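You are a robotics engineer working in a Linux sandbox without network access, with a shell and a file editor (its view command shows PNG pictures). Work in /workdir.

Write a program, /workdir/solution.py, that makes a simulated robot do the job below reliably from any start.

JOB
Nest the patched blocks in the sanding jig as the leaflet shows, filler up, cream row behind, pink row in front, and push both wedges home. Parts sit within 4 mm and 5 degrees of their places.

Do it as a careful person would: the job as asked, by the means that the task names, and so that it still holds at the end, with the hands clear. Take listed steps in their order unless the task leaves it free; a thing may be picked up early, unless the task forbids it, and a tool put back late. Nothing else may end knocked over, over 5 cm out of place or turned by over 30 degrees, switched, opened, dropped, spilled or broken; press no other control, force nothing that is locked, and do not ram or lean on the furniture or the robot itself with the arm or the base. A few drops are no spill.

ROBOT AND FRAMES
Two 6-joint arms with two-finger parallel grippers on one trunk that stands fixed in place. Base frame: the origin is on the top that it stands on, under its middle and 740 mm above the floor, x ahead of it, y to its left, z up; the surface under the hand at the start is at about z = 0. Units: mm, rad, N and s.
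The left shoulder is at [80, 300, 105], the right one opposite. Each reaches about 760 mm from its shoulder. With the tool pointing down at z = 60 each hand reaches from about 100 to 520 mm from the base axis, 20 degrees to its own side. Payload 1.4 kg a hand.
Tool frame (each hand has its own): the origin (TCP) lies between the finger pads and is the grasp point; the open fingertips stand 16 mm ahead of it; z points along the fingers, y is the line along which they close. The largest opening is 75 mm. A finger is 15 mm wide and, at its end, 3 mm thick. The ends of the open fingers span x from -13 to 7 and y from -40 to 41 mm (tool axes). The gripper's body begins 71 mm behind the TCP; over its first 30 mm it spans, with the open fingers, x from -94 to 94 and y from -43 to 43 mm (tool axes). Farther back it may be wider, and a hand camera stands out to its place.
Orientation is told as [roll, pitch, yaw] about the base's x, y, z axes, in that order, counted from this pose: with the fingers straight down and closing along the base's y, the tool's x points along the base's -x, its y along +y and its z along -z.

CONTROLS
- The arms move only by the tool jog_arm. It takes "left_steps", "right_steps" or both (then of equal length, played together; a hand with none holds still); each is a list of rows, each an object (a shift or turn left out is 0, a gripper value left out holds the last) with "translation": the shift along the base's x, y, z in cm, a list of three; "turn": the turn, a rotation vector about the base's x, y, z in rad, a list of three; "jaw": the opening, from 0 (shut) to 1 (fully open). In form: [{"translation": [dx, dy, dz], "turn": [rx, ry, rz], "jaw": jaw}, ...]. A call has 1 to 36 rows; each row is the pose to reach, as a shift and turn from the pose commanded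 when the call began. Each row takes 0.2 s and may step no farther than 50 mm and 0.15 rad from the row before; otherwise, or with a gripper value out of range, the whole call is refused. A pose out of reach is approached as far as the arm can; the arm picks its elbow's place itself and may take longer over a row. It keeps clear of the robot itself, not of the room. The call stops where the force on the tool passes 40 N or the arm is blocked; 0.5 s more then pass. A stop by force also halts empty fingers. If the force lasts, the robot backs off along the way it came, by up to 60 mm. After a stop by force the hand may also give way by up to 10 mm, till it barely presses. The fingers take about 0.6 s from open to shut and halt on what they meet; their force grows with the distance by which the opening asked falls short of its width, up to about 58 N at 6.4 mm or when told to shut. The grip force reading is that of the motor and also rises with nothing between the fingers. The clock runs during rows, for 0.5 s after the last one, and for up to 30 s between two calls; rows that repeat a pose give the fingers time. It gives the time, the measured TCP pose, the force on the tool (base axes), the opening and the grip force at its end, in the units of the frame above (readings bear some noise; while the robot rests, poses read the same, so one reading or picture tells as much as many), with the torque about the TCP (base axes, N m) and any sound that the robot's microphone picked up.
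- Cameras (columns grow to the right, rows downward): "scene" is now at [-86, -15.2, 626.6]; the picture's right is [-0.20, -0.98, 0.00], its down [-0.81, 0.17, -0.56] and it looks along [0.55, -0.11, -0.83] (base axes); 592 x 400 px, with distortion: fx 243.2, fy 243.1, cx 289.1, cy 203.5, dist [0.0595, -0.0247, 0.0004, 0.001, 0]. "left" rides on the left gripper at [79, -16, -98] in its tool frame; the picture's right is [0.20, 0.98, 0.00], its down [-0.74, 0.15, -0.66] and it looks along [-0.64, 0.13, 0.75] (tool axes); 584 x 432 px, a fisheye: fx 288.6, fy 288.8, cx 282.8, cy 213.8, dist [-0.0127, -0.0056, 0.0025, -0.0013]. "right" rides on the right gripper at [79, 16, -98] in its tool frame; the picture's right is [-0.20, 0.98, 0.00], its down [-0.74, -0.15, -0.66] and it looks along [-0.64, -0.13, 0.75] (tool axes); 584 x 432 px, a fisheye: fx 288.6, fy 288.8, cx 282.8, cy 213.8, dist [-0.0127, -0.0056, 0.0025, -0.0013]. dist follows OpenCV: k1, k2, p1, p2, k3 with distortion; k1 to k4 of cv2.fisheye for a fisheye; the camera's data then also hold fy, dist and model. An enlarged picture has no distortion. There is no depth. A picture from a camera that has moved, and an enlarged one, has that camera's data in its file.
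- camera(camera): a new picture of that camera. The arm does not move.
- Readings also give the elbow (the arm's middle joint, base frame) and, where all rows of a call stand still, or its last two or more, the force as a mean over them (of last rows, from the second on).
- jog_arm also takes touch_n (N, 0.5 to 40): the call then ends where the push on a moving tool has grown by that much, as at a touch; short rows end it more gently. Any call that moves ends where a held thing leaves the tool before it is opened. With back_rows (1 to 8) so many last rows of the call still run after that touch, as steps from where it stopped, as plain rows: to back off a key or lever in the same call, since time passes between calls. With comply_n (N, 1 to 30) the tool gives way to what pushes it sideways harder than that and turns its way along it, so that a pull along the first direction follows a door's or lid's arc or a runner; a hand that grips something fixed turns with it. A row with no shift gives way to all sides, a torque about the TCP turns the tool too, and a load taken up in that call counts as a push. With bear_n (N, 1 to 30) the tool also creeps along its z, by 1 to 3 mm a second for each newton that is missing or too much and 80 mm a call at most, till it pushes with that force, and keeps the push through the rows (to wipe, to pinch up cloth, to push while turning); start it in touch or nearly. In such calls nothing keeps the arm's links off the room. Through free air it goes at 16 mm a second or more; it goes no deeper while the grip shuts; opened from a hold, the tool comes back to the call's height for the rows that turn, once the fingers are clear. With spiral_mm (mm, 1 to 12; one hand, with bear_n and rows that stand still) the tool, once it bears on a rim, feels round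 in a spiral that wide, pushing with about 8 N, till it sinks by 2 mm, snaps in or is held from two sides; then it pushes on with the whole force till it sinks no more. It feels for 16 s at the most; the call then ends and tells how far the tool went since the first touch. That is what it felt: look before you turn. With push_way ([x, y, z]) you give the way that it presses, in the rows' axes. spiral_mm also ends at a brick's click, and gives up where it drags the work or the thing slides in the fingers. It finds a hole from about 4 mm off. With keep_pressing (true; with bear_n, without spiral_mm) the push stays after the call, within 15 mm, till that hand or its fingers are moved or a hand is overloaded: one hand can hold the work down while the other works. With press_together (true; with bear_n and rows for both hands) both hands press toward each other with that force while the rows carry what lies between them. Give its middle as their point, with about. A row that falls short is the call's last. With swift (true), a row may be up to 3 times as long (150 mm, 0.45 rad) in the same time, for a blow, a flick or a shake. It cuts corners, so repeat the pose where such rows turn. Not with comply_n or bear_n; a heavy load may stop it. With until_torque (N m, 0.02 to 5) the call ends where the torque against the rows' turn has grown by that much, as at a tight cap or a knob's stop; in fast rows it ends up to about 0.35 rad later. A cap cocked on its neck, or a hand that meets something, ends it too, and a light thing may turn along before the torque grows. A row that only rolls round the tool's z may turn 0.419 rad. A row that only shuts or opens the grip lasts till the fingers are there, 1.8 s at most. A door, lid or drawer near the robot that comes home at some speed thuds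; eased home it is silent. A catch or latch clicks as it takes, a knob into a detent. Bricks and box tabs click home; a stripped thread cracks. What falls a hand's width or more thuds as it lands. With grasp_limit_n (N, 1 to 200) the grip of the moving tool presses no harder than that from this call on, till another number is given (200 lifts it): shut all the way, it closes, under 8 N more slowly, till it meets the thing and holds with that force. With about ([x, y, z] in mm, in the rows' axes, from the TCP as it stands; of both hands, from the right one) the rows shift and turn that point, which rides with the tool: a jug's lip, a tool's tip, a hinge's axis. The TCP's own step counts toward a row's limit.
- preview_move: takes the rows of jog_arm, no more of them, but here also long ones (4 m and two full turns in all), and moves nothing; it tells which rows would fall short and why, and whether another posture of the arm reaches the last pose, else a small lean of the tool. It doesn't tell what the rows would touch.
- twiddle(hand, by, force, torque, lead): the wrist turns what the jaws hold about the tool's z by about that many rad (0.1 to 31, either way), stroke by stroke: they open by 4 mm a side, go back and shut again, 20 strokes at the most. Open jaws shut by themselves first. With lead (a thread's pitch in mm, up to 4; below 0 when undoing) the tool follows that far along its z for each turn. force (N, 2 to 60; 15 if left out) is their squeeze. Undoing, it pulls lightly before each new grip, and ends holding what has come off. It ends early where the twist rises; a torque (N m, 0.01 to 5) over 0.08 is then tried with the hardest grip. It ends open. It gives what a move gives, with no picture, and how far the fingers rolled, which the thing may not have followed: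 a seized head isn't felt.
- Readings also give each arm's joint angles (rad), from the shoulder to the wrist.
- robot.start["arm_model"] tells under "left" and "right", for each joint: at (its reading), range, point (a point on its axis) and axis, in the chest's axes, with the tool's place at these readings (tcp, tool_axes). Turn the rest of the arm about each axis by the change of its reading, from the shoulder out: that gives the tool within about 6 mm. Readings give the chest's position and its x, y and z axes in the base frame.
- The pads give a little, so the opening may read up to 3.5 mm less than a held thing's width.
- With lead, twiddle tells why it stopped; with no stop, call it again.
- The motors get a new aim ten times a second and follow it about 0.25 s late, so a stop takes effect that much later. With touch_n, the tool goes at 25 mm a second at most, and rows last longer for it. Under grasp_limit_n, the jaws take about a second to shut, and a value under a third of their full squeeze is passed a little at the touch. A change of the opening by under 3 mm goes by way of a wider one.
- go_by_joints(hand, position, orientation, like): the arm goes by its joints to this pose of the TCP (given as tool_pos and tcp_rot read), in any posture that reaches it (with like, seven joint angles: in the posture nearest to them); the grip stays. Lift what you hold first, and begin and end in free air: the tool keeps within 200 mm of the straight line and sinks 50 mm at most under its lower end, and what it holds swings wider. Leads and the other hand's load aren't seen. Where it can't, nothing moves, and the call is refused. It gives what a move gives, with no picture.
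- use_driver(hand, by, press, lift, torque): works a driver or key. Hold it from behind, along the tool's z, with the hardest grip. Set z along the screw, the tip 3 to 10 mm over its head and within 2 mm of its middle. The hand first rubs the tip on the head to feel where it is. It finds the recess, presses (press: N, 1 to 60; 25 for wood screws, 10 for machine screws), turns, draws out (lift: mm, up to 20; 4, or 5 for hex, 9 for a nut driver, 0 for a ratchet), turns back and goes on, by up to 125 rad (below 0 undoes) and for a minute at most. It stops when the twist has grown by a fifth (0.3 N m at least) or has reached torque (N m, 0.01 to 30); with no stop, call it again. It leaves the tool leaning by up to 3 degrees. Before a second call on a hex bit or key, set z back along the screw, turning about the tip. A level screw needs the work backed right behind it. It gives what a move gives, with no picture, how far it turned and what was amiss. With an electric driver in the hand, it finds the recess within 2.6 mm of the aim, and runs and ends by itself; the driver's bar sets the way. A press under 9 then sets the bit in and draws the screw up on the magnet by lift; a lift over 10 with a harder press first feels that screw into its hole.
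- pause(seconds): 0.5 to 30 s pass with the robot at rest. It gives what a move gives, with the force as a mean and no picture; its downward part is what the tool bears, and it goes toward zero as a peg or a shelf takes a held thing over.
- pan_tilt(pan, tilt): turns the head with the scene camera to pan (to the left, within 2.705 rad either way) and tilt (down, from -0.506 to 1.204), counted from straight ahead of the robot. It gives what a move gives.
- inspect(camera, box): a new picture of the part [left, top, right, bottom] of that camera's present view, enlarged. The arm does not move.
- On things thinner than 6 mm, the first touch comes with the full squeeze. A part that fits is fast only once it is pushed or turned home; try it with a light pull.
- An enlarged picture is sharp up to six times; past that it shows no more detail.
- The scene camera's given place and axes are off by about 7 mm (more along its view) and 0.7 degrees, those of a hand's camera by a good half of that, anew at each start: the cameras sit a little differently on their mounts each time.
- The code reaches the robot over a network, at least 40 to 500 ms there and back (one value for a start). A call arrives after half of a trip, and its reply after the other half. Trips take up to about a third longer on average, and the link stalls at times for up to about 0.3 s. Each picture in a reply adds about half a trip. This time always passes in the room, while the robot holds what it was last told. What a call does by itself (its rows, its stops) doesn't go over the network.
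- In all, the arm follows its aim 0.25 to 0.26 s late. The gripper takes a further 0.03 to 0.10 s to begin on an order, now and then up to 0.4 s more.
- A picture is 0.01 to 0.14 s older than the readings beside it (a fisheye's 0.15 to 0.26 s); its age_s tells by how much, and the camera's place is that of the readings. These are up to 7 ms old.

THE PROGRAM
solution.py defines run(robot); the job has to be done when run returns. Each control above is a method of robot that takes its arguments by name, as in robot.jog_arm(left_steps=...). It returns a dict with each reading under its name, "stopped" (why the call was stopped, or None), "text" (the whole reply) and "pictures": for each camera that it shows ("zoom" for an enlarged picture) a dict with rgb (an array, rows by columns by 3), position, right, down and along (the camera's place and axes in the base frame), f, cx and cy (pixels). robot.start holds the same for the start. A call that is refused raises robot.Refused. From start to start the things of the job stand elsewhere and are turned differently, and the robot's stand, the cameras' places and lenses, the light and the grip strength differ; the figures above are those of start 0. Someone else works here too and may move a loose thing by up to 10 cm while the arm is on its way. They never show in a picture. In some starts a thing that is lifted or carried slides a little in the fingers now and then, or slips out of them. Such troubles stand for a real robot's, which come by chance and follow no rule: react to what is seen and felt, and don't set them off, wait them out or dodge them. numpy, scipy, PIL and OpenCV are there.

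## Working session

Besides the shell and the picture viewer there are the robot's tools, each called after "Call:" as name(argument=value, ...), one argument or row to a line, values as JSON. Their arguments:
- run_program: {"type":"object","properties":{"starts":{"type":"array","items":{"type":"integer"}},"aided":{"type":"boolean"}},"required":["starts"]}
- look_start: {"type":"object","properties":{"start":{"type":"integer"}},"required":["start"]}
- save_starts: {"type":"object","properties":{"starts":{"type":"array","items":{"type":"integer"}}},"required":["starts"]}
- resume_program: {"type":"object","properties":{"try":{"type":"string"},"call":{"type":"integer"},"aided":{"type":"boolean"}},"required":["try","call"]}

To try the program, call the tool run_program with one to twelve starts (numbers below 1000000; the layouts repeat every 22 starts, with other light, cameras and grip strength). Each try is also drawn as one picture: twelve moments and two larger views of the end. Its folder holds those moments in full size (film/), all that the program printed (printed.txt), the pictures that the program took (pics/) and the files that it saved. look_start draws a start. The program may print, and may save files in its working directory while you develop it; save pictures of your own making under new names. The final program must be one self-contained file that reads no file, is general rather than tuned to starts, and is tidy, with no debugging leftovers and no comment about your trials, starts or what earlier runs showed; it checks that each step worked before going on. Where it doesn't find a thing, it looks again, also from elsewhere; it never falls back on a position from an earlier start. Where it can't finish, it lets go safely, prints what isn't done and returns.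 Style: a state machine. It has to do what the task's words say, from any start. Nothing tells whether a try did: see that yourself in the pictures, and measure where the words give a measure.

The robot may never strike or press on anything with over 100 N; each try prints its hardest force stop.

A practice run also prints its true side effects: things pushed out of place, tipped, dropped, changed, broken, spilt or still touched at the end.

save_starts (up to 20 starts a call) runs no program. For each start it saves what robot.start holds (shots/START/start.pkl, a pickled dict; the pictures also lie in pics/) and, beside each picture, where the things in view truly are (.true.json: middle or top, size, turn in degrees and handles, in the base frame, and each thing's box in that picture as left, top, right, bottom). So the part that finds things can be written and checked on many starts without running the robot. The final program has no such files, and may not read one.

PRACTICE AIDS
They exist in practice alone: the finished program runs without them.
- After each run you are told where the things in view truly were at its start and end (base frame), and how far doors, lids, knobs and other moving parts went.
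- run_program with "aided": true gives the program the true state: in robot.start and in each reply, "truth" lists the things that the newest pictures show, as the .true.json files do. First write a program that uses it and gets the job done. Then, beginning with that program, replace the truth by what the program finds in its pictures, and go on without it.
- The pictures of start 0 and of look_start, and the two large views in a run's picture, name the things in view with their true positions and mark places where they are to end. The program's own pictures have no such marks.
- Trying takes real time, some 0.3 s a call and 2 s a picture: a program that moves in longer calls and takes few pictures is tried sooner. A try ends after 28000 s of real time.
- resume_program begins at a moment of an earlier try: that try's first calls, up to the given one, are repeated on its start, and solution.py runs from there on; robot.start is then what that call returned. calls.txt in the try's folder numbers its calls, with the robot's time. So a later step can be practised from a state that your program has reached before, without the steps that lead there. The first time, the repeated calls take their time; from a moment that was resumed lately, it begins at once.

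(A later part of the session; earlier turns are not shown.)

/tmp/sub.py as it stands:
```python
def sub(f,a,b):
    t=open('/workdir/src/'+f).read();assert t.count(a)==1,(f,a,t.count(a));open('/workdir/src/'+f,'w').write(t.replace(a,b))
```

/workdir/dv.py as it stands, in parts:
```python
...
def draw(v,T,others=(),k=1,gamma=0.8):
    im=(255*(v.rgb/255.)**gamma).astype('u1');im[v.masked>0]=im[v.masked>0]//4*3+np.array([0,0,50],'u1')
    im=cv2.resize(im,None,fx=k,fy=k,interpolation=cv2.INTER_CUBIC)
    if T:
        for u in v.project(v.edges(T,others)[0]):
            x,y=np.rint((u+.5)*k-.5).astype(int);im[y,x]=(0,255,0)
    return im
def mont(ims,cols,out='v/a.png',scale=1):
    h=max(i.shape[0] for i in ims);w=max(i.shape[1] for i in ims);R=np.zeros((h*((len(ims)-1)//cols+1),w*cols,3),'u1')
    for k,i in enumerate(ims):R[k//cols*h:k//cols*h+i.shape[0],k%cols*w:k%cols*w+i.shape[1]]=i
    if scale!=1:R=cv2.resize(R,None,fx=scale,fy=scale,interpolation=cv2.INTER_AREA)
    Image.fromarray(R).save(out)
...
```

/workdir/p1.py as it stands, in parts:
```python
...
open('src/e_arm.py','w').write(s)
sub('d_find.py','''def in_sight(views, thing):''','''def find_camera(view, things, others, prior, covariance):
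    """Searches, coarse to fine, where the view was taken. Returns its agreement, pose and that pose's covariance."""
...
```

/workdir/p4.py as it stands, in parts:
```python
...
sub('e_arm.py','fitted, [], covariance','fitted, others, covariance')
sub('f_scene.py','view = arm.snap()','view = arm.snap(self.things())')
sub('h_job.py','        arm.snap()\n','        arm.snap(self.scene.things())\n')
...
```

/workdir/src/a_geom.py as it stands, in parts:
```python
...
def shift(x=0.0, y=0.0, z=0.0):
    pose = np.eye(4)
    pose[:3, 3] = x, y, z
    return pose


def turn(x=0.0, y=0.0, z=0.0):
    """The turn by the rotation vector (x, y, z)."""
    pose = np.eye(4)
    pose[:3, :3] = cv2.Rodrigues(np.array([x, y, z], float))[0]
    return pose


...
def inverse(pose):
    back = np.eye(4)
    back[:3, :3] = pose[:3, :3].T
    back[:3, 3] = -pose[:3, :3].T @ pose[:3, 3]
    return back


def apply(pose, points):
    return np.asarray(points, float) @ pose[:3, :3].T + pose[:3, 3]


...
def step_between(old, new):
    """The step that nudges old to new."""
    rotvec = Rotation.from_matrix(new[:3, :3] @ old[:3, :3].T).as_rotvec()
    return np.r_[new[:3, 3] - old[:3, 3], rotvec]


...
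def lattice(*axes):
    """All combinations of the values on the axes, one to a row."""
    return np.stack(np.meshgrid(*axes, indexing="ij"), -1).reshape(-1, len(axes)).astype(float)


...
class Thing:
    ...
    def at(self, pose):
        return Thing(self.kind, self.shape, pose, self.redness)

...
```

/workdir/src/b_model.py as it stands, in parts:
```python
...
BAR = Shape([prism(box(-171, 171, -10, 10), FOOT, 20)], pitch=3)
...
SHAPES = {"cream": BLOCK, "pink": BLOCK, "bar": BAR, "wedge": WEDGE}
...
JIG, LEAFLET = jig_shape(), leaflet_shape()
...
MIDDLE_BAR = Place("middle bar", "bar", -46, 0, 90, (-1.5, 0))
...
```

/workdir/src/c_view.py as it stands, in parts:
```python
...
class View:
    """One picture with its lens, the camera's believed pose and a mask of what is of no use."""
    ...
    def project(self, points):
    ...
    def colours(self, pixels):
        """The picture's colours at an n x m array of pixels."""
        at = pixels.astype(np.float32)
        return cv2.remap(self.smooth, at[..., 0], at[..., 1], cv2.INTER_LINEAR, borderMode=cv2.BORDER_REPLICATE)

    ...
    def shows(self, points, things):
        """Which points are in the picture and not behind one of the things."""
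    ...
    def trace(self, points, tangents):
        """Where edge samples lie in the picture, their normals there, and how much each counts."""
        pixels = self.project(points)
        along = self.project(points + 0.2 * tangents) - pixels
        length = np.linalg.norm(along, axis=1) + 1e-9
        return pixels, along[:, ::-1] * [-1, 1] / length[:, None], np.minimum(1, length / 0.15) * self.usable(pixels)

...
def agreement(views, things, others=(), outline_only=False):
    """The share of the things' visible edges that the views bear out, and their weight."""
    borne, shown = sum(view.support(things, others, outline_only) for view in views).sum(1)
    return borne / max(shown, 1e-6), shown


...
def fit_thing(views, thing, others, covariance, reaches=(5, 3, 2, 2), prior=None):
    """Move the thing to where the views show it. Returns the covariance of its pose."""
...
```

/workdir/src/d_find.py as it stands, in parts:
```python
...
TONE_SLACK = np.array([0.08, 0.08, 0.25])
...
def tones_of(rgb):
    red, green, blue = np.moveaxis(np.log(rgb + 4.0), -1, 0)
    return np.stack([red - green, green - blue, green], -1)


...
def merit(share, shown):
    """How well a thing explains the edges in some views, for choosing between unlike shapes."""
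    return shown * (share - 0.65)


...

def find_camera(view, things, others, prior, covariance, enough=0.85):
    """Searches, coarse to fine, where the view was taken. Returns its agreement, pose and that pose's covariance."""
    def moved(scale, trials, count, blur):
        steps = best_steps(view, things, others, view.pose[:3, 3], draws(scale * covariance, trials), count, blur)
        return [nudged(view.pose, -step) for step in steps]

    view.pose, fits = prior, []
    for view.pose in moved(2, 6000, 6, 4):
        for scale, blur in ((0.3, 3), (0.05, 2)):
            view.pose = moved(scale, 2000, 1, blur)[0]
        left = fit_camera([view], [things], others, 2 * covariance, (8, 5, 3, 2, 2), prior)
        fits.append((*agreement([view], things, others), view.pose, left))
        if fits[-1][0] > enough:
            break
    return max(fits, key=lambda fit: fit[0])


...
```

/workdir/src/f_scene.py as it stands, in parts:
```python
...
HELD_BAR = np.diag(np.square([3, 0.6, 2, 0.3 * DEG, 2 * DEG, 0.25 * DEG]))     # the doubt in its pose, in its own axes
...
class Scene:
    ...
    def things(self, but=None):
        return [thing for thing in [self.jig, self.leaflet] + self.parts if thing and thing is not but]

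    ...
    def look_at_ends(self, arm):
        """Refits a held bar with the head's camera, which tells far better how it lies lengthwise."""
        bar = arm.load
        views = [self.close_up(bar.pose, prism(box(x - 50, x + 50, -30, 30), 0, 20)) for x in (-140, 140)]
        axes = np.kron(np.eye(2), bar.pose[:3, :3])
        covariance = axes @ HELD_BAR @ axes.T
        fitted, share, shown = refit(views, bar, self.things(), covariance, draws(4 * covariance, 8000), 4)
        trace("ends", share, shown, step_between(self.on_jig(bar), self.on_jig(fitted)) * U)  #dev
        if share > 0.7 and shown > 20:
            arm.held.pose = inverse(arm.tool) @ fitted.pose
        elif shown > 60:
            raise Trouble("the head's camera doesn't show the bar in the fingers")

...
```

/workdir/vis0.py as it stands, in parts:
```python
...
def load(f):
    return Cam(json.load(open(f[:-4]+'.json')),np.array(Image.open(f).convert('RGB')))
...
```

```bash
cd /workdir && ls runs/021_start30 runs/021_start60 start0 start0/pics shots/0 shots/0/pics pics | head -60; cat t_ends.py t_endsdump.py; cat dv.py; cat tr.py sub.py; df -h . | tail -1; nproc; free -g
```

```text
pics:

runs/021_start30:
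calls.txt
film.png
log.pkl
printed.txt
solution.py
trace.txt

runs/021_start60:
calls.txt
film.png
log.pkl
printed.txt
solution.py
trace.txt

shots/0:
pics
start.pkl

shots/0/pics:
000_left.json
000_left.png
000_left.true.json
000_right.json
000_right.png
000_right.true.json
000_scene.json
000_scene.png
000_scene.true.json

start0:
pics

start0/pics:
000_left.json
000_left.png
000_right.json
000_right.png
000_scene.json
000_scene.png
"""t_ends.py run stop calls -> overlays of the held bar in head close-ups"""
from dv import *
import f_scene
devhead._ECHO.clear()
ims=[];want=[int(k) for k in sys.argv[3].split(',')]
R=Replay('runs/'+sys.argv[1],stop=int(sys.argv[2]));job=Job(R)
orig=Scene.look_at_ends;cu=Scene.close_up;last=[]
def close_up(s,*a): v=cu(s,*a);last.append(v);return v
def ends(s,arm):
    orig(s,arm)
    if R.k in want:
        for v in last[-2:]: ims.append(draw(v,[arm.load],s.things()))
Scene.close_up=close_up;Scene.look_at_ends=ends
try: job.run()
except End: pass
mont(ims,2)
"""t_endsdump.py RUN stop: dumps what look_at_ends sees"""
from dv import *
import f_scene
run=sys.argv[1];r=Replay('runs/'+run,int(sys.argv[2]));devhead._ECHO[:]=[]
out=[];old=f_scene.refit
def spy(views,thing,others,*a,**k):
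    res=old(views,thing,others,*a,**k)
    if sys._getframe(1).f_code.co_name=='look_at_ends':
        out.append(dict(call=r.k,files=[r.L[r.k-1][2]['pictures']['zoom'],r.L[r.k][2]['pictures']['zoom']],poses=[v.pose for v in views],masks=[np.packbits(v.masked) for v in views],
            bar=thing.pose,fit=res[0].pose,others=[(t.kind,t.pose) for t in others],tool=job.move.arm.tool))
    return res
f_scene.refit=spy
job=Job(r)
try: job.run()
except End: pass
pickle.dump(out,open(f'ends/{run}.pkl','wb'));print(run,r.k,len(out))
"""dev helpers"""
import sys,os,json,glob,pickle,time
os.environ['OMP_NUM_THREADS']=os.environ['OPENBLAS_NUM_THREADS']='1'
sys.path.insert(0,os.environ.get('SRC','/workdir/src'))
from PIL import Image
import builtins,devhead
for _n in('trace','U','xyw'):setattr(builtins,_n,getattr(devhead,_n))
devhead._ECHO.append(print)
import importlib
globals().update({k:v for k,v in vars(importlib.import_module(sorted(os.path.basename(f)[:-3] for f in glob.glob('/workdir/src/[a-y]_*.py'))[-1])).items() if k[0]!='_'})
np.set_printoptions(precision=2,suppress=True,linewidth=200)
U=np.array([1,1,1,57.3,57.3,57.3])
def pic(f):
    d=json.load(open(f[:-4]+'.json'));d['rgb']=np.array(Image.open(f).convert('RGB'));return d
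def draw(v,T,others=(),k=1,gamma=0.8):
    im=(255*(v.rgb/255.)**gamma).astype('u1');im[v.masked>0]=im[v.masked>0]//4*3+np.array([0,0,50],'u1')
    im=cv2.resize(im,None,fx=k,fy=k,interpolation=cv2.INTER_CUBIC)
    if T:
        for u in v.project(v.edges(T,others)[0]):
            x,y=np.rint((u+.5)*k-.5).astype(int);im[y,x]=(0,255,0)
    return im
def mont(ims,cols,out='v/a.png',scale=1):
    h=max(i.shape[0] for i in ims);w=max(i.shape[1] for i in ims);R=np.zeros((h*((len(ims)-1)//cols+1),w*cols,3),'u1')
    for k,i in enumerate(ims):R[k//cols*h:k//cols*h+i.shape[0],k%cols*w:k%cols*w+i.shape[1]]=i
    if scale!=1:R=cv2.resize(R,None,fx=scale,fy=scale,interpolation=cv2.INTER_AREA)
    Image.fromarray(R).save(out)
def read_tool(r,h):
    T=shift(*r[h+'_tool_pos']);T[:3,:3]=Rotation.from_euler('xyz',r[h+'_tcp_rot']).as_matrix();return T@DOWN
def robot_things(r):
    T=[]
    for h,s in SIDES.items():
        t=read_tool(r,h);T+=hand_of(t,r[h+'_opening'])+links_of(s,joints_for(s,t))
    return T
def xyw(p): return np.array([p[0,3],p[1,3],yaw_of(p)/DEG])
class End(BaseException): pass
def load_log(run):
    L=pickle.load(open(run+'/log.pkl','rb'));fs=sorted(glob.glob(run+'/pics/*.png'),key=lambda f:int(os.path.basename(f).split('_')[0]))
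    k=len(L[0][2]['pictures'])
    for i,l in enumerate(L):
        for c,p in l[2]['pictures'].items():
            if i==0: p['file']=f'{run}/pics/000_{c}.png'
            else: p['file']=fs[k] if k<len(fs) else None;k+=1
    return L
def with_rgb(r):
    r=dict(r);r['pictures']={c:dict(p,rgb=np.array(Image.open(p['file']).convert('RGB'))) for c,p in r['pictures'].items() if p['file'] and os.path.exists(p['file'])};return r
class Replay:
    class Refused(Exception): pass
    def __init__(s,run,stop=10**9):
        s.L=load_log(run);s.k=0;s.start=with_rgb(s.L[0][2]);s.stop=stop;devhead._LOG[:]=[0]
    def __getattr__(s,name):
        def call(**k):
            if s.k+1>=len(s.L) or s.k+1>s.stop: raise End()
            if s.L[s.k+1][0]!=name: print('DIVERGED at',s.k+1,name,s.L[s.k+1][0]);raise End()
            s.k+=1;devhead._LOG.append(0);r=s.L[s.k][2]
            if 'refused' in r: raise s.Refused(r['refused'])
            return with_rgb(r)
        return call
def truth_of(L):
    d={}
    for l in L:
        for t in l[2].get('truth') or []: d[tuple(t['centre'])]=t
    return [t for t in d.values() if t['name']!='leaflet']
def kind_of(t): return [k for k in SHAPES if k in t['name']][0]
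def why(arm,tools,opening,obstacles,held=None):
    tools=np.asarray(tools);out=['room %.2f'%arm.room(tools).min()]
    if arm.room(tools).min()<=-1: return out
    hand=hand_of(np.eye(4),opening)+([held] if held else [])
    for h in hand:
        for o in obstacles:
            c=clearance(swept(tools,h.skin()),[o],14)
            if c<14: out.append(f'{h.kind}-{o.kind} {c:.1f}')
    for k in (1,2,3):
        P=np.vstack([links_of(arm.side,q)[k].skin() for q in arm.joints(tools)])
        for o in obstacles:
            c=clearance(P,[o],18)
            if c<18: out.append(f'link{k}-{o.kind} {c:.1f}')
    W=np.vstack([h.skin() for h in hand])
    out.append('self %.1f'%min(clearance(apply(t,W),links_of(arm.side,q)[:2],20) for t,q in zip(tools,arm.joints(tools))))
    return out
class R0:
    start=pickle.load(open('/workdir/shots/0/start.pkl','rb'))
    class Refused(Exception):pass
def layout(n):
    L=pickle.load(open(f'/workdir/lay/{n}.pkl','rb'));job=Job(R0);sc=job.scene
    sc.jig=Thing('jig',JIG,L['jig']);sc.leaflet=Thing('leaflet',LEAFLET,L['leaflet']);sc.parts=[Thing(k,SHAPES[k],p) for k,p in L['parts']];return job
"""tr.py RUN a b [regex] [width]: trace lines of calls a..b"""
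import sys,re
a,b=int(sys.argv[2]),int(sys.argv[3]);pat=sys.argv[4] if len(sys.argv)>4 else '.';w=int(sys.argv[5]) if len(sys.argv)>5 else 150;n=0
for l in open(f'/workdir/runs/{sys.argv[1]}/trace.txt'):
    m=re.match(r'\[(\d+)\]',l)
    if m and a<=int(m[1])<=b and re.search(pat,l):
        print(re.sub(r' +',' ',l.rstrip())[:w]);n+=1
        if n>=60: print('...');break
def sub(f,a,b):
    t=open('/workdir/src/'+f).read();assert t.count(a)==1,(f,a,t.count(a));open('/workdir/src/'+f,'w').write(t.replace(a,b))
/dev/vda        252G  1.8G   80G   3% /
2
               total        used        free      shared  buff/cache   available
Mem:               3           0           3           0           0           3
Swap:              0           0           0
```

```bash
cd /workdir && grep -hE "ends|SEAT|TROUBLE|PLAN" runs/021_start30/trace.txt | head -50 | cut -c1-170; for r in runs/021_*; do echo $r; grep -h TROUBLE $r/trace.txt | cut -c1-120; done
```

```text
[29] PLAN middle bar approach left bar [-275.6    -3.08   86.47] [-47.5   0.  -90. ] 36 [ -0.76 204.79  24.    -0.87   0.    -0.  ] [ -0.35 401.63  42.     1.93  -0.     
[43] ends 0.96 241.60 [ 0.17 -0.18  0.73 -3.19  0.01  0.04]
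[48] ends 0.96 245.20 [ 0.18 -1.07  0.78 -3.04 -0.09 -0.2 ]
[48] SEAT 1 0 [ 1.05 -0.83  6.1  -3.4  -0.36 -0.14]
[52] ends 0.93 225.50 [-0.2   8.95  1.54 -2.64 -0.11 -0.17]
[57] ends 0.97 234.40 [-0.12 -5.42  0.29 -4.09 -0.26 -0.72]
[57] SEAT 2 0 [ 1.05 -5.12  6.12 -4.22 -0.61 -0.98]
[61] ends 0.89 234.70 [ 0.18  0.13  1.23 -2.38 -0.    0.03]
[66] ends 0.99 233.10 [ 0.11  0.03  0.2  -2.93  0.1   0.06]
[66] SEAT 3 0 [ 0.04  1.25  5.83 -3.19  0.04 -0.31]
[70] ends 0.90 232.80 [ 0.14  0.11  1.05 -2.33 -0.06  0.05]
[75] ends 0.98 226.80 [ 0.11  0.01  0.03 -2.77  0.09  0.03]
[75] SEAT 4 0 [ 1.44  0.84  5.69 -3.21 -0.38 -0.14]
[79] ends 0.92 229.20 [ 0.12  0.1   1.04 -2.18 -0.07  0.03]
[84] ends 0.98 221.10 [ 0.09  0.    0.   -2.71  0.07  0.05]
[84] SEAT 5 0 [ 0.7   0.97  5.79 -3.21  0.12 -0.3 ]
[85] TROUBLE the middle bar doesn't go in
[86] PLAN None carry left bar [-276.06   -3.05   86.35] [-280.  -35.   90.] 36 [ -0.76 204.44  24.    -0.87   0.    -0.  ] [ -0.87 225.17  24.    -0.69   0.    -0.  ]
[94] PLAN middle bar approach left bar [-212.88  -18.34   85.55] [-47.5   0.  -90. ] 36 [ -0.63 263.21  24.38  -1.    -0.     0.09] [ -0.35 401.26  42.38   1.93  -0.     
[106] ends 0.96 262.70 [-0.07  0.43  1.97 -2.52 -0.04  0.21]
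[111] ends 0.97 252.00 [-0.08 -0.54  1.43 -1.32  0.3   0.99]
[111] SEAT 1 0 [0.08 0.59 0.31 0.63 0.39 0.68]
[114] PLAN cream block 1 from the left approach left cream [-154.44  400.19 -108.86] [-18.   124.65  90.  ] 51.80 [  0.77 371.78  38.95   0.48  -0.    -0.09] [ -0.02 405.
[126] SEAT 1 0 [-0.06 -2.4   2.94  0.24  0.12 -0.38]
[129] SEAT 1 1 [0.23 0.59 1.71 0.28 0.02 0.06]
[132] PLAN cream block 2 from the left approach left cream [-285.79  234.56 -113.23] [-18.    75.35 -90.  ] 51.80 [  0.6  163.48  38.88   0.58  -0.     0.09] [ -0.16 411.
[144] SEAT 1 0 [ 0.23 -1.31  2.56  0.64  0.32  0.11]
[147] PLAN cream block 6 from the left approach left cream [-137.91 -242.15  -68.04] [ -18.   -124.65  -90.  ] 51.80 [ -0.92 470.88  39.49  -0.26   0.    -0.44] [ -0.56 4
[159] SEAT 1 0 [-0.22  0.16  2.41  0.45  0.23  0.18]
[162] PLAN cream block 5 from the left approach left cream [-242.91 -376.93   94.01] [-18.   -75.35  90.  ] 51.80 [ -1.22 538.09  39.49  -0.27  -0.    -0.44] [ -0.46 454.
[174] SEAT 1 0 [-0.08 -0.74  3.31  0.18  0.17 -0.07]
[177] PLAN cream block 4 from the left approach left cream [-58.31 243.16 103.27] [-18.   -26.05 -90.  ] 51.80 [  0.27 379.1   39.13  -1.6   -0.     0.17] [ -0.37 436.53 
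[190] SEAT 1 0 [-0.29 -0.87  2.24  0.01  0.57 -0.2 ]
[193] PLAN None approach right cream [  15.55 -412.53  -77.59] [-350. -140. -120.] 51.80 [  0.11 447.2   31.     1.68  -0.    -0.  ] [  1.34 327.97  31.    -0.28  -0.    
[212] PLAN cream block 3 from the left approach left cream [-350.54 -140.08 -119.17] [-18.    24.85  90.  ] 51.80 [ -1.31 289.22  38.88  -0.76   0.     0.09] [ -0.27 421.
[227] SEAT 1 0 [ 0.04 -1.87  2.68 -0.39  0.25 -0.2 ]
[230] PLAN pink block 6 from the left approach right pink [-160.8  -377.32  -61.74] [ -74.   -124.65  -90.  ] 51.80 [  0.29 281.5   39.48   1.78  -0.    -0.26] [  0.76 48
[245] SEAT 1 0 [-0.65 -0.03  2.25 -0.67  0.05  0.32]
[248] PLAN pink block 5 from the left approach right pink [ -15.3  -296.47   88.01] [-74.   -75.35  90.  ] 51.80 [  0.38 443.6   39.49   1.17   0.    -0.44] [  0.83 521.1
[261] SEAT 1 0 [-0.94 -0.85  0.71  0.04  0.07  0.02]
[264] PLAN pink block 1 from the left approach left pink [-320.31 -250.94  154.3 ] [-74.   124.65  90.  ] 51.80 [ -1.31 402.81  38.95   0.87   0.    -0.09] [ -0.03 349.56
[278] SEAT 1 0 [-0.01  0.48  2.24  0.36 -0.27 -0.09]
[281] PLAN pink block 2 from the left approach left pink [-307.83  373.69   49.49] [-74.    75.35 -90.  ] 51.80 [  1.12 261.44  38.95  -0.25  -0.    -0.09] [ -0.18 355.45
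[293] SEAT 1 0 [-0.16 -0.47  2.6   0.35  0.03 -0.03]
[296] PLAN pink block 3 from the left approach left pink [-155.4   247.33   80.46] [-74.    26.05  90.  ] 51.80 [  0.37 285.98  38.5    1.04   0.     0.  ] [ -0.32 369.07
[308] SEAT 1 0 [-0.64 -0.47  1.63  0.03  0.45  0.05]
[311] PLAN pink block 4 from the left approach left pink [-18.35 429.93  -2.49] [-74.   -24.85 -90.  ] 51.80 [  0.64 493.62  39.55  -0.67   0.    -0.35] [ -0.42 384.01  5
[323] SEAT 1 0 [-0.2   0.12  2.24  0.04  0.02  0.3 ]
[326] PLAN front bar approach left bar [-282.01  -35.3    90.18] [-113.   -0.   90.] 36 [ -0.88 223.32  24.45  -0.68   0.    -0.09] [ -0.41 339.47  42.45  -1.15   0.    -
[337] ends 0.90 212.50 [ 1.97  1.84 -2.37  2.35 -0.55  0.6 ]
runs/021_start20
[57] TROUBLE the cream block is not where it was
runs/021_start21
[236] TROUBLE the left arm was stopped: stopped in row 8 (left hand): the held thing left the tool; the commanded pose i
[301] TROUBLE the left arm was stopped: stopped in row 9 (left hand): the held thing left the tool; the commanded pose i
[318] TROUBLE the right arm has no free way
runs/021_start25
[91] TROUBLE the cream block is not where it was
[374] TROUBLE the left arm has no free way
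runs/021_start26
[330] TROUBLE the wedge is not where it was
runs/021_start30
[85] TROUBLE the middle bar doesn't go in
runs/021_start33
runs/021_start34
[300] TROUBLE the front bar doesn't go in
runs/021_start35
[321] TROUBLE the front bar doesn't go in
runs/021_start54
[31] TROUBLE the right arm doesn't reach
[92] TROUBLE the hand doesn't get over the cream block
runs/021_start59
[165] TROUBLE the wedge didn't follow the fingers
runs/021_start60
[34] TROUBLE the cream block is not where it was
[266] TROUBLE the pink block didn't follow the fingers
[284] TROUBLE the pink block didn't follow the fingers
[302] TROUBLE the pink block didn't follow the fingers
[319] TROUBLE the pink block didn't follow the fingers
[325] TROUBLE the left arm is held back
[376] TROUBLE the left arm doesn't reach
[607] TROUBLE no part in sight can be brought to be the pink block 4 from the left
[619] TROUBLE no part in sight can be brought to be the pink block 4 from the left
[629] TROUBLE no part in sight can be brought to be the pink block 4 from the left
[639] TROUBLE no part in sight can be brought to be the pink block 4 from the left
[649] TROUBLE no part in sight can be brought to be the pink block 4 from the left
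[659] TROUBLE no part in sight can be brought to be the pink block 4 from the left
[669] TROUBLE no part in sight can be brought to be the pink block 4 from the left
[679] TROUBLE no part in sight can be brought to be the pink block 4 from the left
[689] TROUBLE no part in sight can be brought to be the pink block 4 from the left
[699] TROUBLE no part in sight can be brought to be the pink block 4 from the left
runs/021_start63
[143] TROUBLE the right arm was stopped: stopped in row 9 (right hand): the held thing left the tool; the commanded pose
[465] TROUBLE the right arm doesn't reach
[499] TROUBLE the right arm was stopped: stopped in row 8 (right hand): the held thing left the tool; the commanded pose
```

View /workdir/v/a.png

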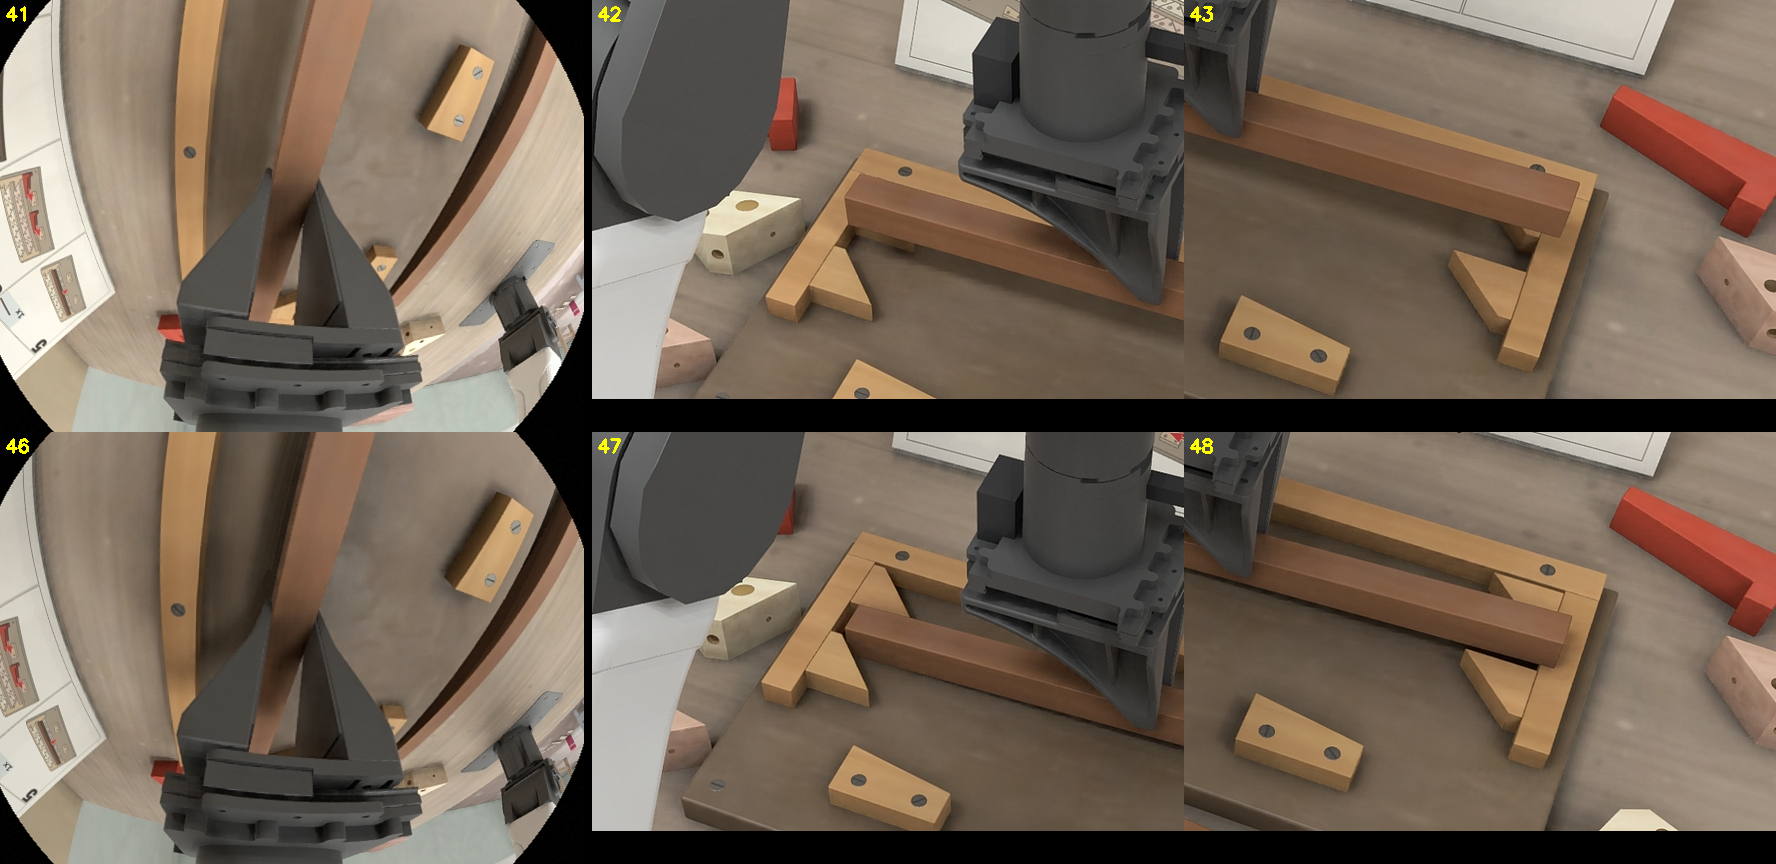

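View /workdir/start0/pics/000_scene.png

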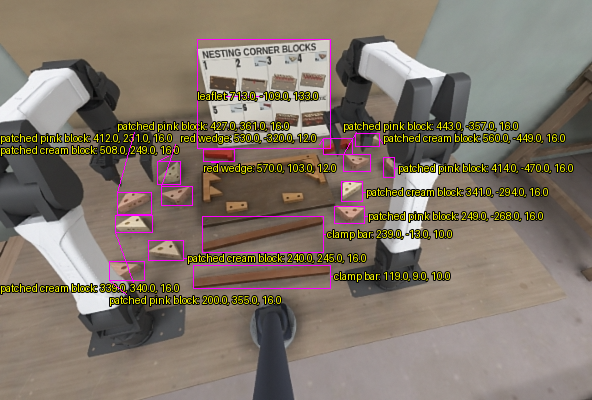

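```bash
cd /workdir && cp v/a.png v/bar30.png && ls ends && cat > t_len.py <<'EOF'
from dv import *
D=pickle.load(open('ends/021_start30.pkl','rb'))
im=np.array(Image.open('v/bar30.png').convert('RGB'));print(im.shape)
for d,row in zip(D[:2],(0,1)):
    views=[]
    for k in (0,1):
        p=dict(d['files'][k]);p['rgb']=im[row*432:row*432+400,(k+1)*592:(k+2)*592]
        n=np.unpackbits(d['masks'][k]);h=len(n)//592
        p['rgb']=p['rgb'][:h]
        v=View(p,d['poses'][k]);v.masked=n[:h*592].reshape(h,592);views.append(v)
    others=[Thing(k,{**SHAPES,'jig':JIG,'leaflet':LEAFLET}[k],p) for k,p in d['others']]
    bar=Thing('bar',BAR,d['fit']);t=time.time()
    xs=np.arange(-20,20.1,0.5);m=[merit(*agreement(views,[bar.at(bar.pose@shift(x))],others)) for x in xs]
    print(d['call'],time.time()-t,xs[np.argmax(m)]);print(np.round(m).astype(int))
EOF
python3 t_len.py
```

```text
021_start20.pkl
021_start21.pkl
021_start25.pkl
021_start26.pkl
021_start30.pkl
021_start33.pkl
021_start34.pkl
021_start35.pkl
021_start54.pkl
log.txt
(864, 1776, 3)
43 0.4339127540588379 7.5
[67 68 71 71 70 68 68 69 72 72 71 69 69 70 73 73 72 70 69 71 74 74 73 70 69 72 75 74 72 71 70 71 72 73 72 69 68 71 74 76 75 70 73 74 77 65 65 62 61 64 66 66 66 64 72 80 79 79 77 63 62 64 65 66 65 61
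 61 61 63 65 70 69 62 60 61 66 69 63 57 57 59]
48 0.4358632564544678 0.5
[72 71 70 69 69 71 73 71 71 70 70 72 73 72 72 71 71 73 74 73 73 72 71 73 74 73 73 71 71 72 74 72 71 70 70 72 74 74 74 79 77 80 74 74 76 68 68 70 67 69 67 67 71 74 78 72 76 73 66 68 68 66 70 69 65 67
 65 61 61 61 60 62 61 59 59 66 68 63 61 57 59]
```

```bash
cd /workdir && cat > t_len.py <<'EOF'
from dv import *
def lengthwise_miss(views, bar, others):
    beyond, misses = np.arange(-30, 25, 0.5), {}
    for view, end, (y, z) in product(views, (1, -1), ((-5, 20), (0, 20), (5, 20), (10, 12), (-10, 12))):
        points = apply(bar.pose, lattice(end * (BAR.high[0] + beyond), [y], [z]))
        if view.shows(points, others + [bar]).all():
            tones = tones_of(view.colours(view.project(points)[None])[0])
            d=np.linalg.norm((tones - np.median(tones[:16], axis=0)) / TONE_SLACK, axis=1)
            print(end,y,z,np.round(d[::4],1))
            misses.setdefault(end, []).append(end * beyond[np.argmax(np.cumsum((d<0.7) - 0.5))])
    print(misses)
    return np.mean([np.median(own) for own in misses.values()] or [0])
D=pickle.load(open('ends/021_start30.pkl','rb'))
im=np.array(Image.open('v/bar30.png').convert('RGB'));ims=[]
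for d,row in zip(D[:2],(0,1)):
    views=[]
    for k in (0,1):
        p=dict(d['files'][k]);p['rgb']=im[row*432:row*432+400,(k+1)*592:(k+2)*592]
        n=np.unpackbits(d['masks'][k]);h=len(n)//592
        p['rgb']=p['rgb'][:h]
        v=View(p,d['poses'][k]);v.masked=n[:h*592].reshape(h,592);views.append(v)
    others=[Thing(k,{**SHAPES,'jig':JIG,'leaflet':LEAFLET}[k],p) for k,p in d['others']]
    bar=Thing('bar',BAR,d['fit']);t=time.time()
    x=lengthwise_miss(views,bar,others);print(x)
    bar=bar.at(bar.pose@shift(x))
    axes = np.kron(np.eye(2), bar.pose[:3, :3]);cov=axes @ HELD_BAR @ axes.T
    J=inverse(others[0].pose)
    print(step_between(MIDDLE_BAR.pose@turn(z=np.pi),J@bar.pose)*U,agreement(views,[bar],others))
    fit_thing(views,bar,others,cov,prior=d['bar']@shift(x))
    print(step_between(MIDDLE_BAR.pose@turn(z=np.pi),J@bar.pose)*U,agreement(views,[bar],others), 'hand est',step_between(MIDDLE_BAR.pose@turn(z=np.pi),J@d['bar'])*U)
    ims+=[draw(v,[bar],others) for v in views]
mont(ims,2)
EOF
python3 t_len.py
```

```text
1 -5 20 [0.1 0.  0.1 0.1 0.1 0.1 0.1 0.1 0.3 0.2 0.3 0.2 0.1 0.4 0.5 0.6 0.7 0.8 0.9 1.5 2.2 2.1 2.2 3.  2.3 1.9 1.8 2.8]
1 0 20 [0.  0.  0.  0.1 0.  0.1 0.1 0.2 0.4 0.3 0.6 0.7 0.8 0.8 0.8 1.  1.  1.  1.1 2.2 2.1 2.  1.9 2.9 2.3 2.  1.7 2.7]
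1 5 20 [0.1 0.1 0.1 0.1 0.1 0.1 0.2 0.1 0.1 0.2 0.2 0.4 0.5 0.5 0.6 0.5 0.6 0.7 0.8 1.8 2.  2.1 2.  2.3 2.1 2.  1.9 3.1]
1 -10 12 [0.3 0.2 0.  0.2 0.1 0.1 0.  0.1 0.2 0.2 0.1 0.1 0.2 0.  0.1 0.1 0.1 0.4 0.1 0.7 1.6 1.6 1.7 1.7 2.7 2.6 2.8 4.1]
{1: [np.float64(2.0), np.float64(-8.5), np.float64(3.0), np.float64(7.5)]}
2.5
[-2.77 -3.03 37.99 -2.81 -0.17 -0.96] (np.float64(0.9069858712715853), np.float64(254.79999999999967))
[-2.84 -1.96 37.95 -2.82 -0.24 -0.93] (np.float64(0.9392446633825943), np.float64(243.59999999999965)) hand est [-2.9  -0.35 37.14  0.38 -0.15 -1.  ]
1 -5 20 [0.1 0.1 0.1 0.1 0.1 0.1 0.2 0.3 0.4 0.3 0.5 0.3 0.2 0.4 0.7 0.7 0.7 0.8 0.8 1.3 2.1 2.  1.9 2.1 1.8 2.5 2.1 1.8]
1 0 20 [0.1 0.1 0.  0.1 0.1 0.2 0.1 0.3 0.5 0.5 0.6 0.7 0.9 1.  0.9 1.  0.9 1.  1.  1.9 2.4 2.3 2.4 2.4 3.4 2.6 2.  1.9]
1 5 20 [0.1 0.1 0.  0.1 0.  0.1 0.1 0.3 0.2 0.4 0.4 0.7 0.6 0.6 0.7 0.8 0.8 0.9 1.  2.1 2.2 2.3 2.3 2.4 2.5 2.4 2.  1.9]
1 -10 12 [0.1 0.  0.1 0.1 0.1 0.1 0.1 0.2 0.2 0.1 0.1 0.3 0.2 0.2 0.2 0.3 0.2 0.2 0.3 0.8 1.4 1.8 2.1 2.3 1.9 2.7 2.7 2.9]
{1: [np.float64(0.5), np.float64(-8.5), np.float64(-2.0), np.float64(7.5)]}
-0.75
[-0.45 -0.08  6.05 -3.4  -0.36 -0.14] (np.float64(0.9594977723774807), np.float64(246.8999999999997))
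[-0.42 -1.09  6.   -3.16 -0.19  0.08] (np.float64(0.9300781249999999), np.float64(255.9999999999997)) hand est [-0.63  0.24  5.32 -0.36 -0.27  0.05]
```

View /workdir/v/a.png

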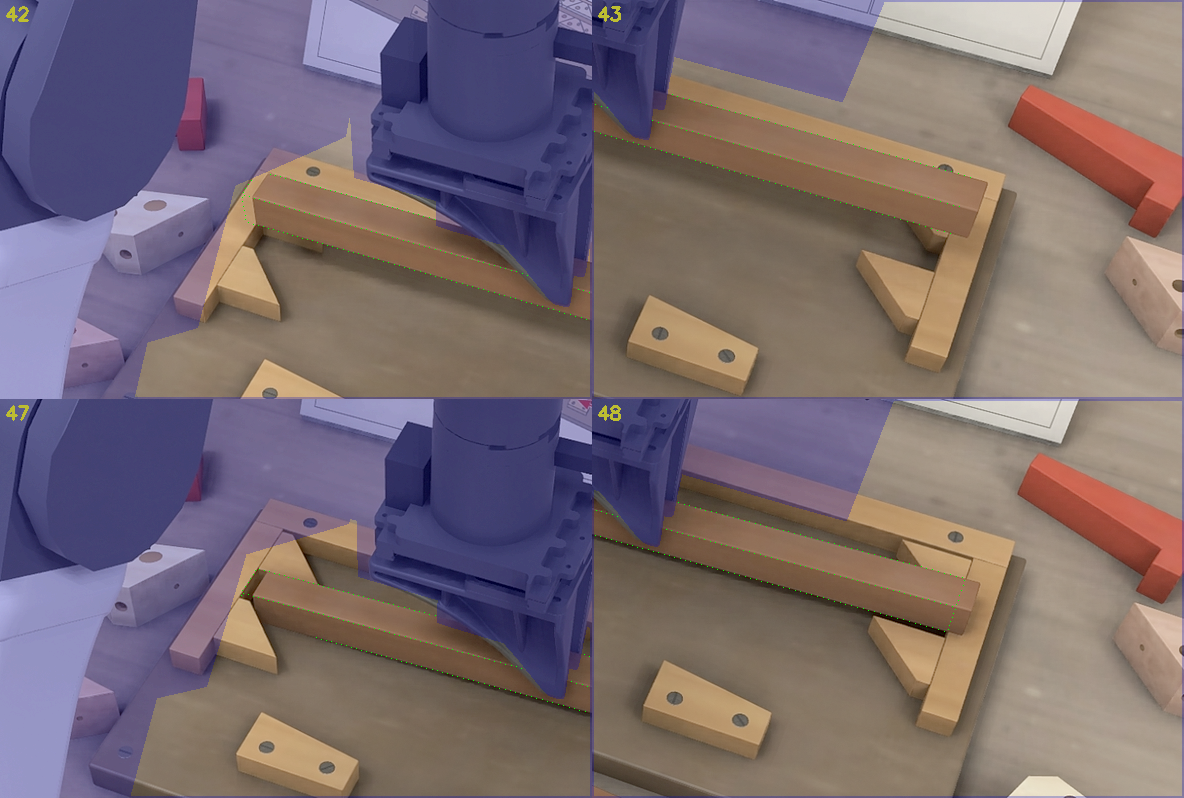

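```bash
cd /workdir && python3 - <<'EOF'
t=open('t_len.py').read()
a=t.index('def lengthwise_miss');b=t.index('D=pickle')
t=t[:a]+'''def lengthwise_miss(views, bar, others):
    """How far along itself the bar lies from its pose: going outward, the first edge across it is its end."""
    beyond, misses = np.arange(-22, 22, 0.5), []
    for view, end in product(views, (1, -1)):
        lines = [apply(bar.pose, lattice(end * (BAR.high[0] + beyond), [y], [z]))
                 for y, z in [*lattice([-6, 0, 6], [20]), *lattice([-10, 10], [8, 14])]]
        tones = tones_of(view.colours(view.project(np.array(lines))))
        steps = np.linalg.norm((tones[:, 4:] - tones[:, :-4]) / TONE_SLACK, axis=2)
        shown = np.minimum.accumulate([view.shows(points, others + [bar]) for points in lines], axis=1)[:, 4:]
        steps = (steps * shown).sum(0) / np.maximum(shown.sum(0), 3)
        print(end,shown.sum(0)[::8],np.round(steps*10).astype(int))
        edge = np.argmax(steps > 0.45)
        if edge:
            misses.append(end * beyond[2 + edge + steps[edge:edge + 5].argmax()])
    print(misses)
    return np.mean(misses) if misses and np.ptp(misses) < 5 else 0.0
'''+t[b:]
open('t_len.py','w').write(t)
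EOF
python3 t_len.py
```

```text
1 [0 0 0 0 0 0 0 0 0 0 0] [0 0 0 0 0 0 0 0 0 0 0 0 0 0 0 0 0 0 0 0 0 0 0 0 0 0 0 0 0 0 0 0 0 0 0 0 0 0 0 0 0 0 0 0 0 0 0 0 0 0 0 0 0 0 0 0 0 0 0 0 0 0 0 0 0 0 0 0 0 0 0 0 0 0 0 0 0 0 0 0 0 0 0 0]
-1 [5 5 5 5 5 4 3 0 0 0 0] [ 2  1  1  1  2  2  1  1  1  1  1  1  1  1  1  1  1  2  2  2  2  1  2  6  9 13 18 20 18 10  7  4  2  1  2  4  5  6 10 12 13 13 16 13  7  7  8  9  9 12 11  3  5  7  8  8  0  0  0  0  0  0  0  0  0  0
  0  0  0  0  0  0  0  0  0  0  0  0  0  0  0  0  0  0]
1 [5 5 5 5 5 5 5 5 5 5 5] [ 1  1  1  1  2  1  1  1  2  2  2  2  2  2  3  2  1  1  2  2  3  3  2  2  2  2  1  1  1  1  1  1  3  3  3  2  2  1  2  3  2  2  1  1  2  2  1  2  2  2  2  1  1  1  1  1  9 10 16 18 19 11  6  3  1  1
  2  2  2  4  9 21 29 32 28 25 20 11  7  7  6  5  5  4]
-1 [0 0 0 0 0 0 0 0 0 0 0] [0 0 0 0 0 0 0 0 0 0 0 0 0 0 0 0 0 0 0 0 0 0 0 0 0 0 0 0 0 0 0 0 0 0 0 0 0 0 0 0 0 0 0 0 0 0 0 0 0 0 0 0 0 0 0 0 0 0 0 0 0 0 0 0 0 0 0 0 0 0 0 0 0 0 0 0 0 0 0 0 0 0 0 0]
[np.float64(7.5), np.float64(9.0)]
8.25
[-2.87 -8.77 38.27 -2.81 -0.17 -0.96] (np.float64(0.9623739332816137), np.float64(257.79999999999967))
[-3.17 -8.99 38.52 -2.69 -0.24 -0.8 ] (np.float64(0.9573312645461598), np.float64(257.79999999999967)) hand est [-2.9  -0.35 37.14  0.38 -0.15 -1.  ]
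1 [0 0 0 0 0 0 0 0 0 0 0] [0 0 0 0 0 0 0 0 0 0 0 0 0 0 0 0 0 0 0 0 0 0 0 0 0 0 0 0 0 0 0 0 0 0 0 0 0 0 0 0 0 0 0 0 0 0 0 0 0 0 0 0 0 0 0 0 0 0 0 0 0 0 0 0 0 0 0 0 0 0 0 0 0 0 0 0 0 0 0 0 0 0 0 0]
-1 [5 5 5 5 3 3 3 0 0 0 0] [ 2  3  3  2  2  2  2  2  2  2  2  2  2  1  1  2  3  3  3  3  3  3  3  5  8 14  9 30 61 63 48 36 13 24 18 22 23 17 15 14 27 44 54 43 17  7  5  3  1  1  1  0  0  0  0  0  0  0  0  0  0  0  0  0  0  0
  0  0  0  0  0  0  0  0  0  0  0  0  0  0  0  0  0  0]
1 [5 5 5 5 5 5 5 5 5 5 5] [ 1  1  1  1  2  2  2  2  2  2  2  1  2  1  2  1  1  1  2  2  1  1  1  1  2  2  2  2  1  1  1  2  2  2  2  2  2  2  2  2  2  1  1  1  1  2  2  1  1  1  1  1  1  1  2  5  8 12 15 14 10  5  3  4  4  4
  4  3  3  3  3  3  3  3  6 10 17 30 33 30 28 25 12  8]
-1 [0 0 0 0 0 0 0 0 0 0 0] [0 0 0 0 0 0 0 0 0 0 0 0 0 0 0 0 0 0 0 0 0 0 0 0 0 0 0 0 0 0 0 0 0 0 0 0 0 0 0 0 0 0 0 0 0 0 0 0 0 0 0 0 0 0 0 0 0 0 0 0 0 0 0 0 0 0 0 0 0 0 0 0 0 0 0 0 0 0 0 0 0 0 0 0]
[np.float64(7.5), np.float64(8.0)]
7.75
[-0.47 -8.57  6.55 -3.4  -0.36 -0.14] (np.float64(0.9493817619783615), np.float64(258.7999999999997))
[-0.58 -8.41  6.58 -3.05 -0.19  0.18] (np.float64(0.9726502311248074), np.float64(259.5999999999997)) hand est [-0.63  0.24  5.32 -0.36 -0.27  0.05]
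```

```bash
cd /workdir && python3 - <<'EOF'
from sub import sub
sub('d_find.py','''def find_camera(view, things''','''def lengthwise_miss(views, bar, others):
    """How far along itself the bar lies from its pose: going outward, the first edge across it is its end."""
    beyond, misses = np.arange(-22, 22, 0.5), []
    for view, end in product(views, (1, -1)):
        lines = np.array([apply(bar.pose, lattice(end * (BAR.high[0] + beyond), [y], [z]))
                          for y, z in [*lattice([-6, 0, 6], [20]), *lattice([-10, 10], [8, 14])]])
        tones = tones_of(view.colours(view.project(lines))) / TONE_SLACK
        shown = np.minimum.accumulate([view.shows(points, others + [bar]) for points in lines], axis=1)[:, 4:]
        steps = (np.linalg.norm(tones[:, 4:] - tones[:, :-4], axis=2) * shown).sum(0) / np.maximum(shown.sum(0), 3)
        edge = np.argmax(steps > 0.35 + 2 * np.median(steps[:16]))
        if edge:
            misses.append(end * beyond[2 + edge + steps[edge:edge + 5].argmax()])
    trace("lengthwise", np.array(misses))  #dev
    return np.mean(misses) if misses and np.ptp(misses) < 5 else 0.0


def find_camera(view, things''')
sub('f_scene.py','''            arm.held.pose = inverse(arm.tool) @ fitted.pose
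''','''            arm.held.pose = inverse(arm.tool) @ fitted.pose @ shift(lengthwise_miss(views, fitted, self.things()))
''')
EOF
python3 - <<'EOF'
t=open('/workdir/t_len.py').read()
a=t.index('def lengthwise_miss');b=t.index('D=pickle')
open('/workdir/t_len.py','w').write(t[:a]+t[b:])
EOF
python3 t_len.py; for r in 34 35; do grep -hE "ends|SEAT|TROUBLE|PLAN front" runs/021_start$r/trace.txt | awk '/PLAN front/{f=1} f' | head -24 | cut -c1-140; done
```

```text
[-1] lengthwise [7.5 9. ]
8.25
[-2.87 -8.77 38.27 -2.81 -0.17 -0.96] (np.float64(0.9623739332816137), np.float64(257.79999999999967))
[-3.17 -8.99 38.52 -2.69 -0.24 -0.8 ] (np.float64(0.9573312645461598), np.float64(257.79999999999967)) hand est [-2.9  -0.35 37.14  0.38 -0.15 -1.  ]
[-1] lengthwise [7. 8.]
7.5
[-0.47 -8.32  6.54 -3.4  -0.36 -0.14] (np.float64(0.9296754250386396), np.float64(258.7999999999997))
[-0.57 -8.4   6.58 -3.05 -0.19  0.18] (np.float64(0.9714616274585423), np.float64(259.29999999999967)) hand est [-0.63  0.24  5.32 -0.36 -0.27  0.05]
[257] PLAN front bar approach left bar [-282.29   16.93   89.68] [-113.    0.   90.] 36 [ -0.99 268.19  24.45  -0.6    0.    -0.09] [ -0.65 
[268] ends 0.94 199.70 [ 0.14 -8.13 -0.55  2.66 -0.03  0.78]
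[273] ends 0.92 189.20 [0.2  0.58 0.49 0.4  0.11 0.02]
[273] SEAT 1 0 [-1.57  0.71  6.87  2.1  -0.2  -1.32]
[277] ends 0.92 197.40 [ 0.14  0.16  1.14  0.33 -0.07  0.02]
[282] ends 0.99 186.60 [0.46 8.52 0.31 0.62 0.31 0.22]
[282] SEAT 2 0 [ 0.    6.02  6.4   2.06 -0.54  0.09]
[286] ends 0.90 169.90 [ 2.67  0.74 -9.4   3.15 -0.16  0.06]
[290] ends 0.93 163.00 [ 0.11 -0.32  0.36  1.59  0.02 -0.01]
[295] ends 0.91 195.20 [ 0.25  0.06  1.11 -0.15  0.13  0.01]
[295] SEAT 4 0 [-0.1  -6.1   6.39 -2.55 -0.15 -0.1 ]
[299] ends 0.93 190.30 [0.26 0.06 1.82 0.32 0.   0.  ]
[300] TROUBLE the front bar doesn't go in
[308] PLAN front bar approach right bar [-245.89   35.17   89.78] [-113.    0.   90.] 36 [  1.13 428.5   24.98   0.43  -0.    -0.26] [  0.84
[322] ends 0.87 174.40 [ 0.11 -0.02  0.92  0.53 -0.06  0.01]
[327] ends 0.89 164.60 [ 0.13  0.75  0.71 -0.8   0.03 -0.01]
[327] SEAT 1 0 [ 0.71  1.66  6.52 -1.97 -0.6   1.56]
[331] ends 0.97 163.00 [ 2.55 -8.55 -1.27 -0.64 -0.53 -0.82]
[336] ends 0.91 161.70 [ 0.3  -1.27  1.11 -0.1   0.08 -0.03]
[336] SEAT 2 0 [-0.09 -1.67  5.93 -2.42 -0.2   1.71]
[340] ends 0.91 163.50 [ 0.09  0.02  0.66 -0.05 -0.11  0.01]
[345] ends 0.92 167.90 [ 0.16  0.38  0.6   0.    0.08 -0.02]
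[345] SEAT 3 0 [ 1.73  0.98  6.43 -2.47 -0.54  0.55]
[349] ends 0.91 167.00 [ 0.09 -0.01  0.42 -0.1  -0.1   0.01]
[278] PLAN front bar approach right bar [-239.87   24.97   87.55] [-113.    0.   90.] 36 [  0.75 256.38  24.45   0.79  -0.    -0.09] [  0.44
[289] ends 0.92 182.50 [ 0.82 -2.85 -1.4  -1.04  0.15  0.75]
[294] ends 0.94 194.90 [ 0.14 -0.04  0.64  0.76  0.03 -0.01]
[294] SEAT 1 0 [ 0.13  4.6   6.66  1.97 -0.76 -1.28]
[298] ends 0.94 187.00 [ 0.11 -0.02  0.53 -0.05 -0.04  0.02]
[302] ends 0.90 159.70 [ 0.11 -1.28 -0.81 -1.56 -0.07 -0.17]
[307] ends 0.92 168.00 [ 0.04  0.   -0.05  1.19 -0.02 -0.01]
[307] SEAT 3 0 [ 0.25  4.09  7.12  1.74 -0.93 -0.47]
[311] ends 0.90 163.90 [ 0.05 -0.01  0.3   0.13 -0.1   0.02]
[316] ends 0.99 179.30 [-0.02  1.89 -0.45 -1.45 -0.05  0.01]
[316] SEAT 4 0 [-0.06 21.49  7.87  2.77 -0.32  0.36]
[320] ends 0.96 164.80 [ 0.04  0.2   0.09 -0.57 -0.1   0.02]
[321] TROUBLE the front bar doesn't go in
[329] PLAN front bar approach right bar [-243.85  -70.26   90.28] [-113.    0.   90.] 36 [  0.4  200.61  24.78   1.18  -0.    -0.17] [  0.44
[340] ends 0.99 195.90 [ 0.09  0.77  0.51 -0.35  0.    0.03]
[345] ends 0.98 196.30 [ 0.14 -0.08  0.45  0.11  0.12 -0.01]
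[345] SEAT 1 0 [ 0.39 -0.54  1.31 -0.79 -0.05  0.03]
[348] PLAN front bar push right bar [-113.34   -1.26   90.17] [  0.47 330.39  41.     1.1   -0.     0.  ] [  0.45 345.95  41.     1.13  -0. 
[385] SEAT 1 0 [ 1.32 -2.23  2.02  1.25  0.26 -0.07]
[388] SEAT 1 1 [ 0.2   0.63  2.42  0.11  0.2  -0.18]
[409] SEAT 1 0 [ 0.72  0.77  2.71  0.7   0.07 -0.14]
```

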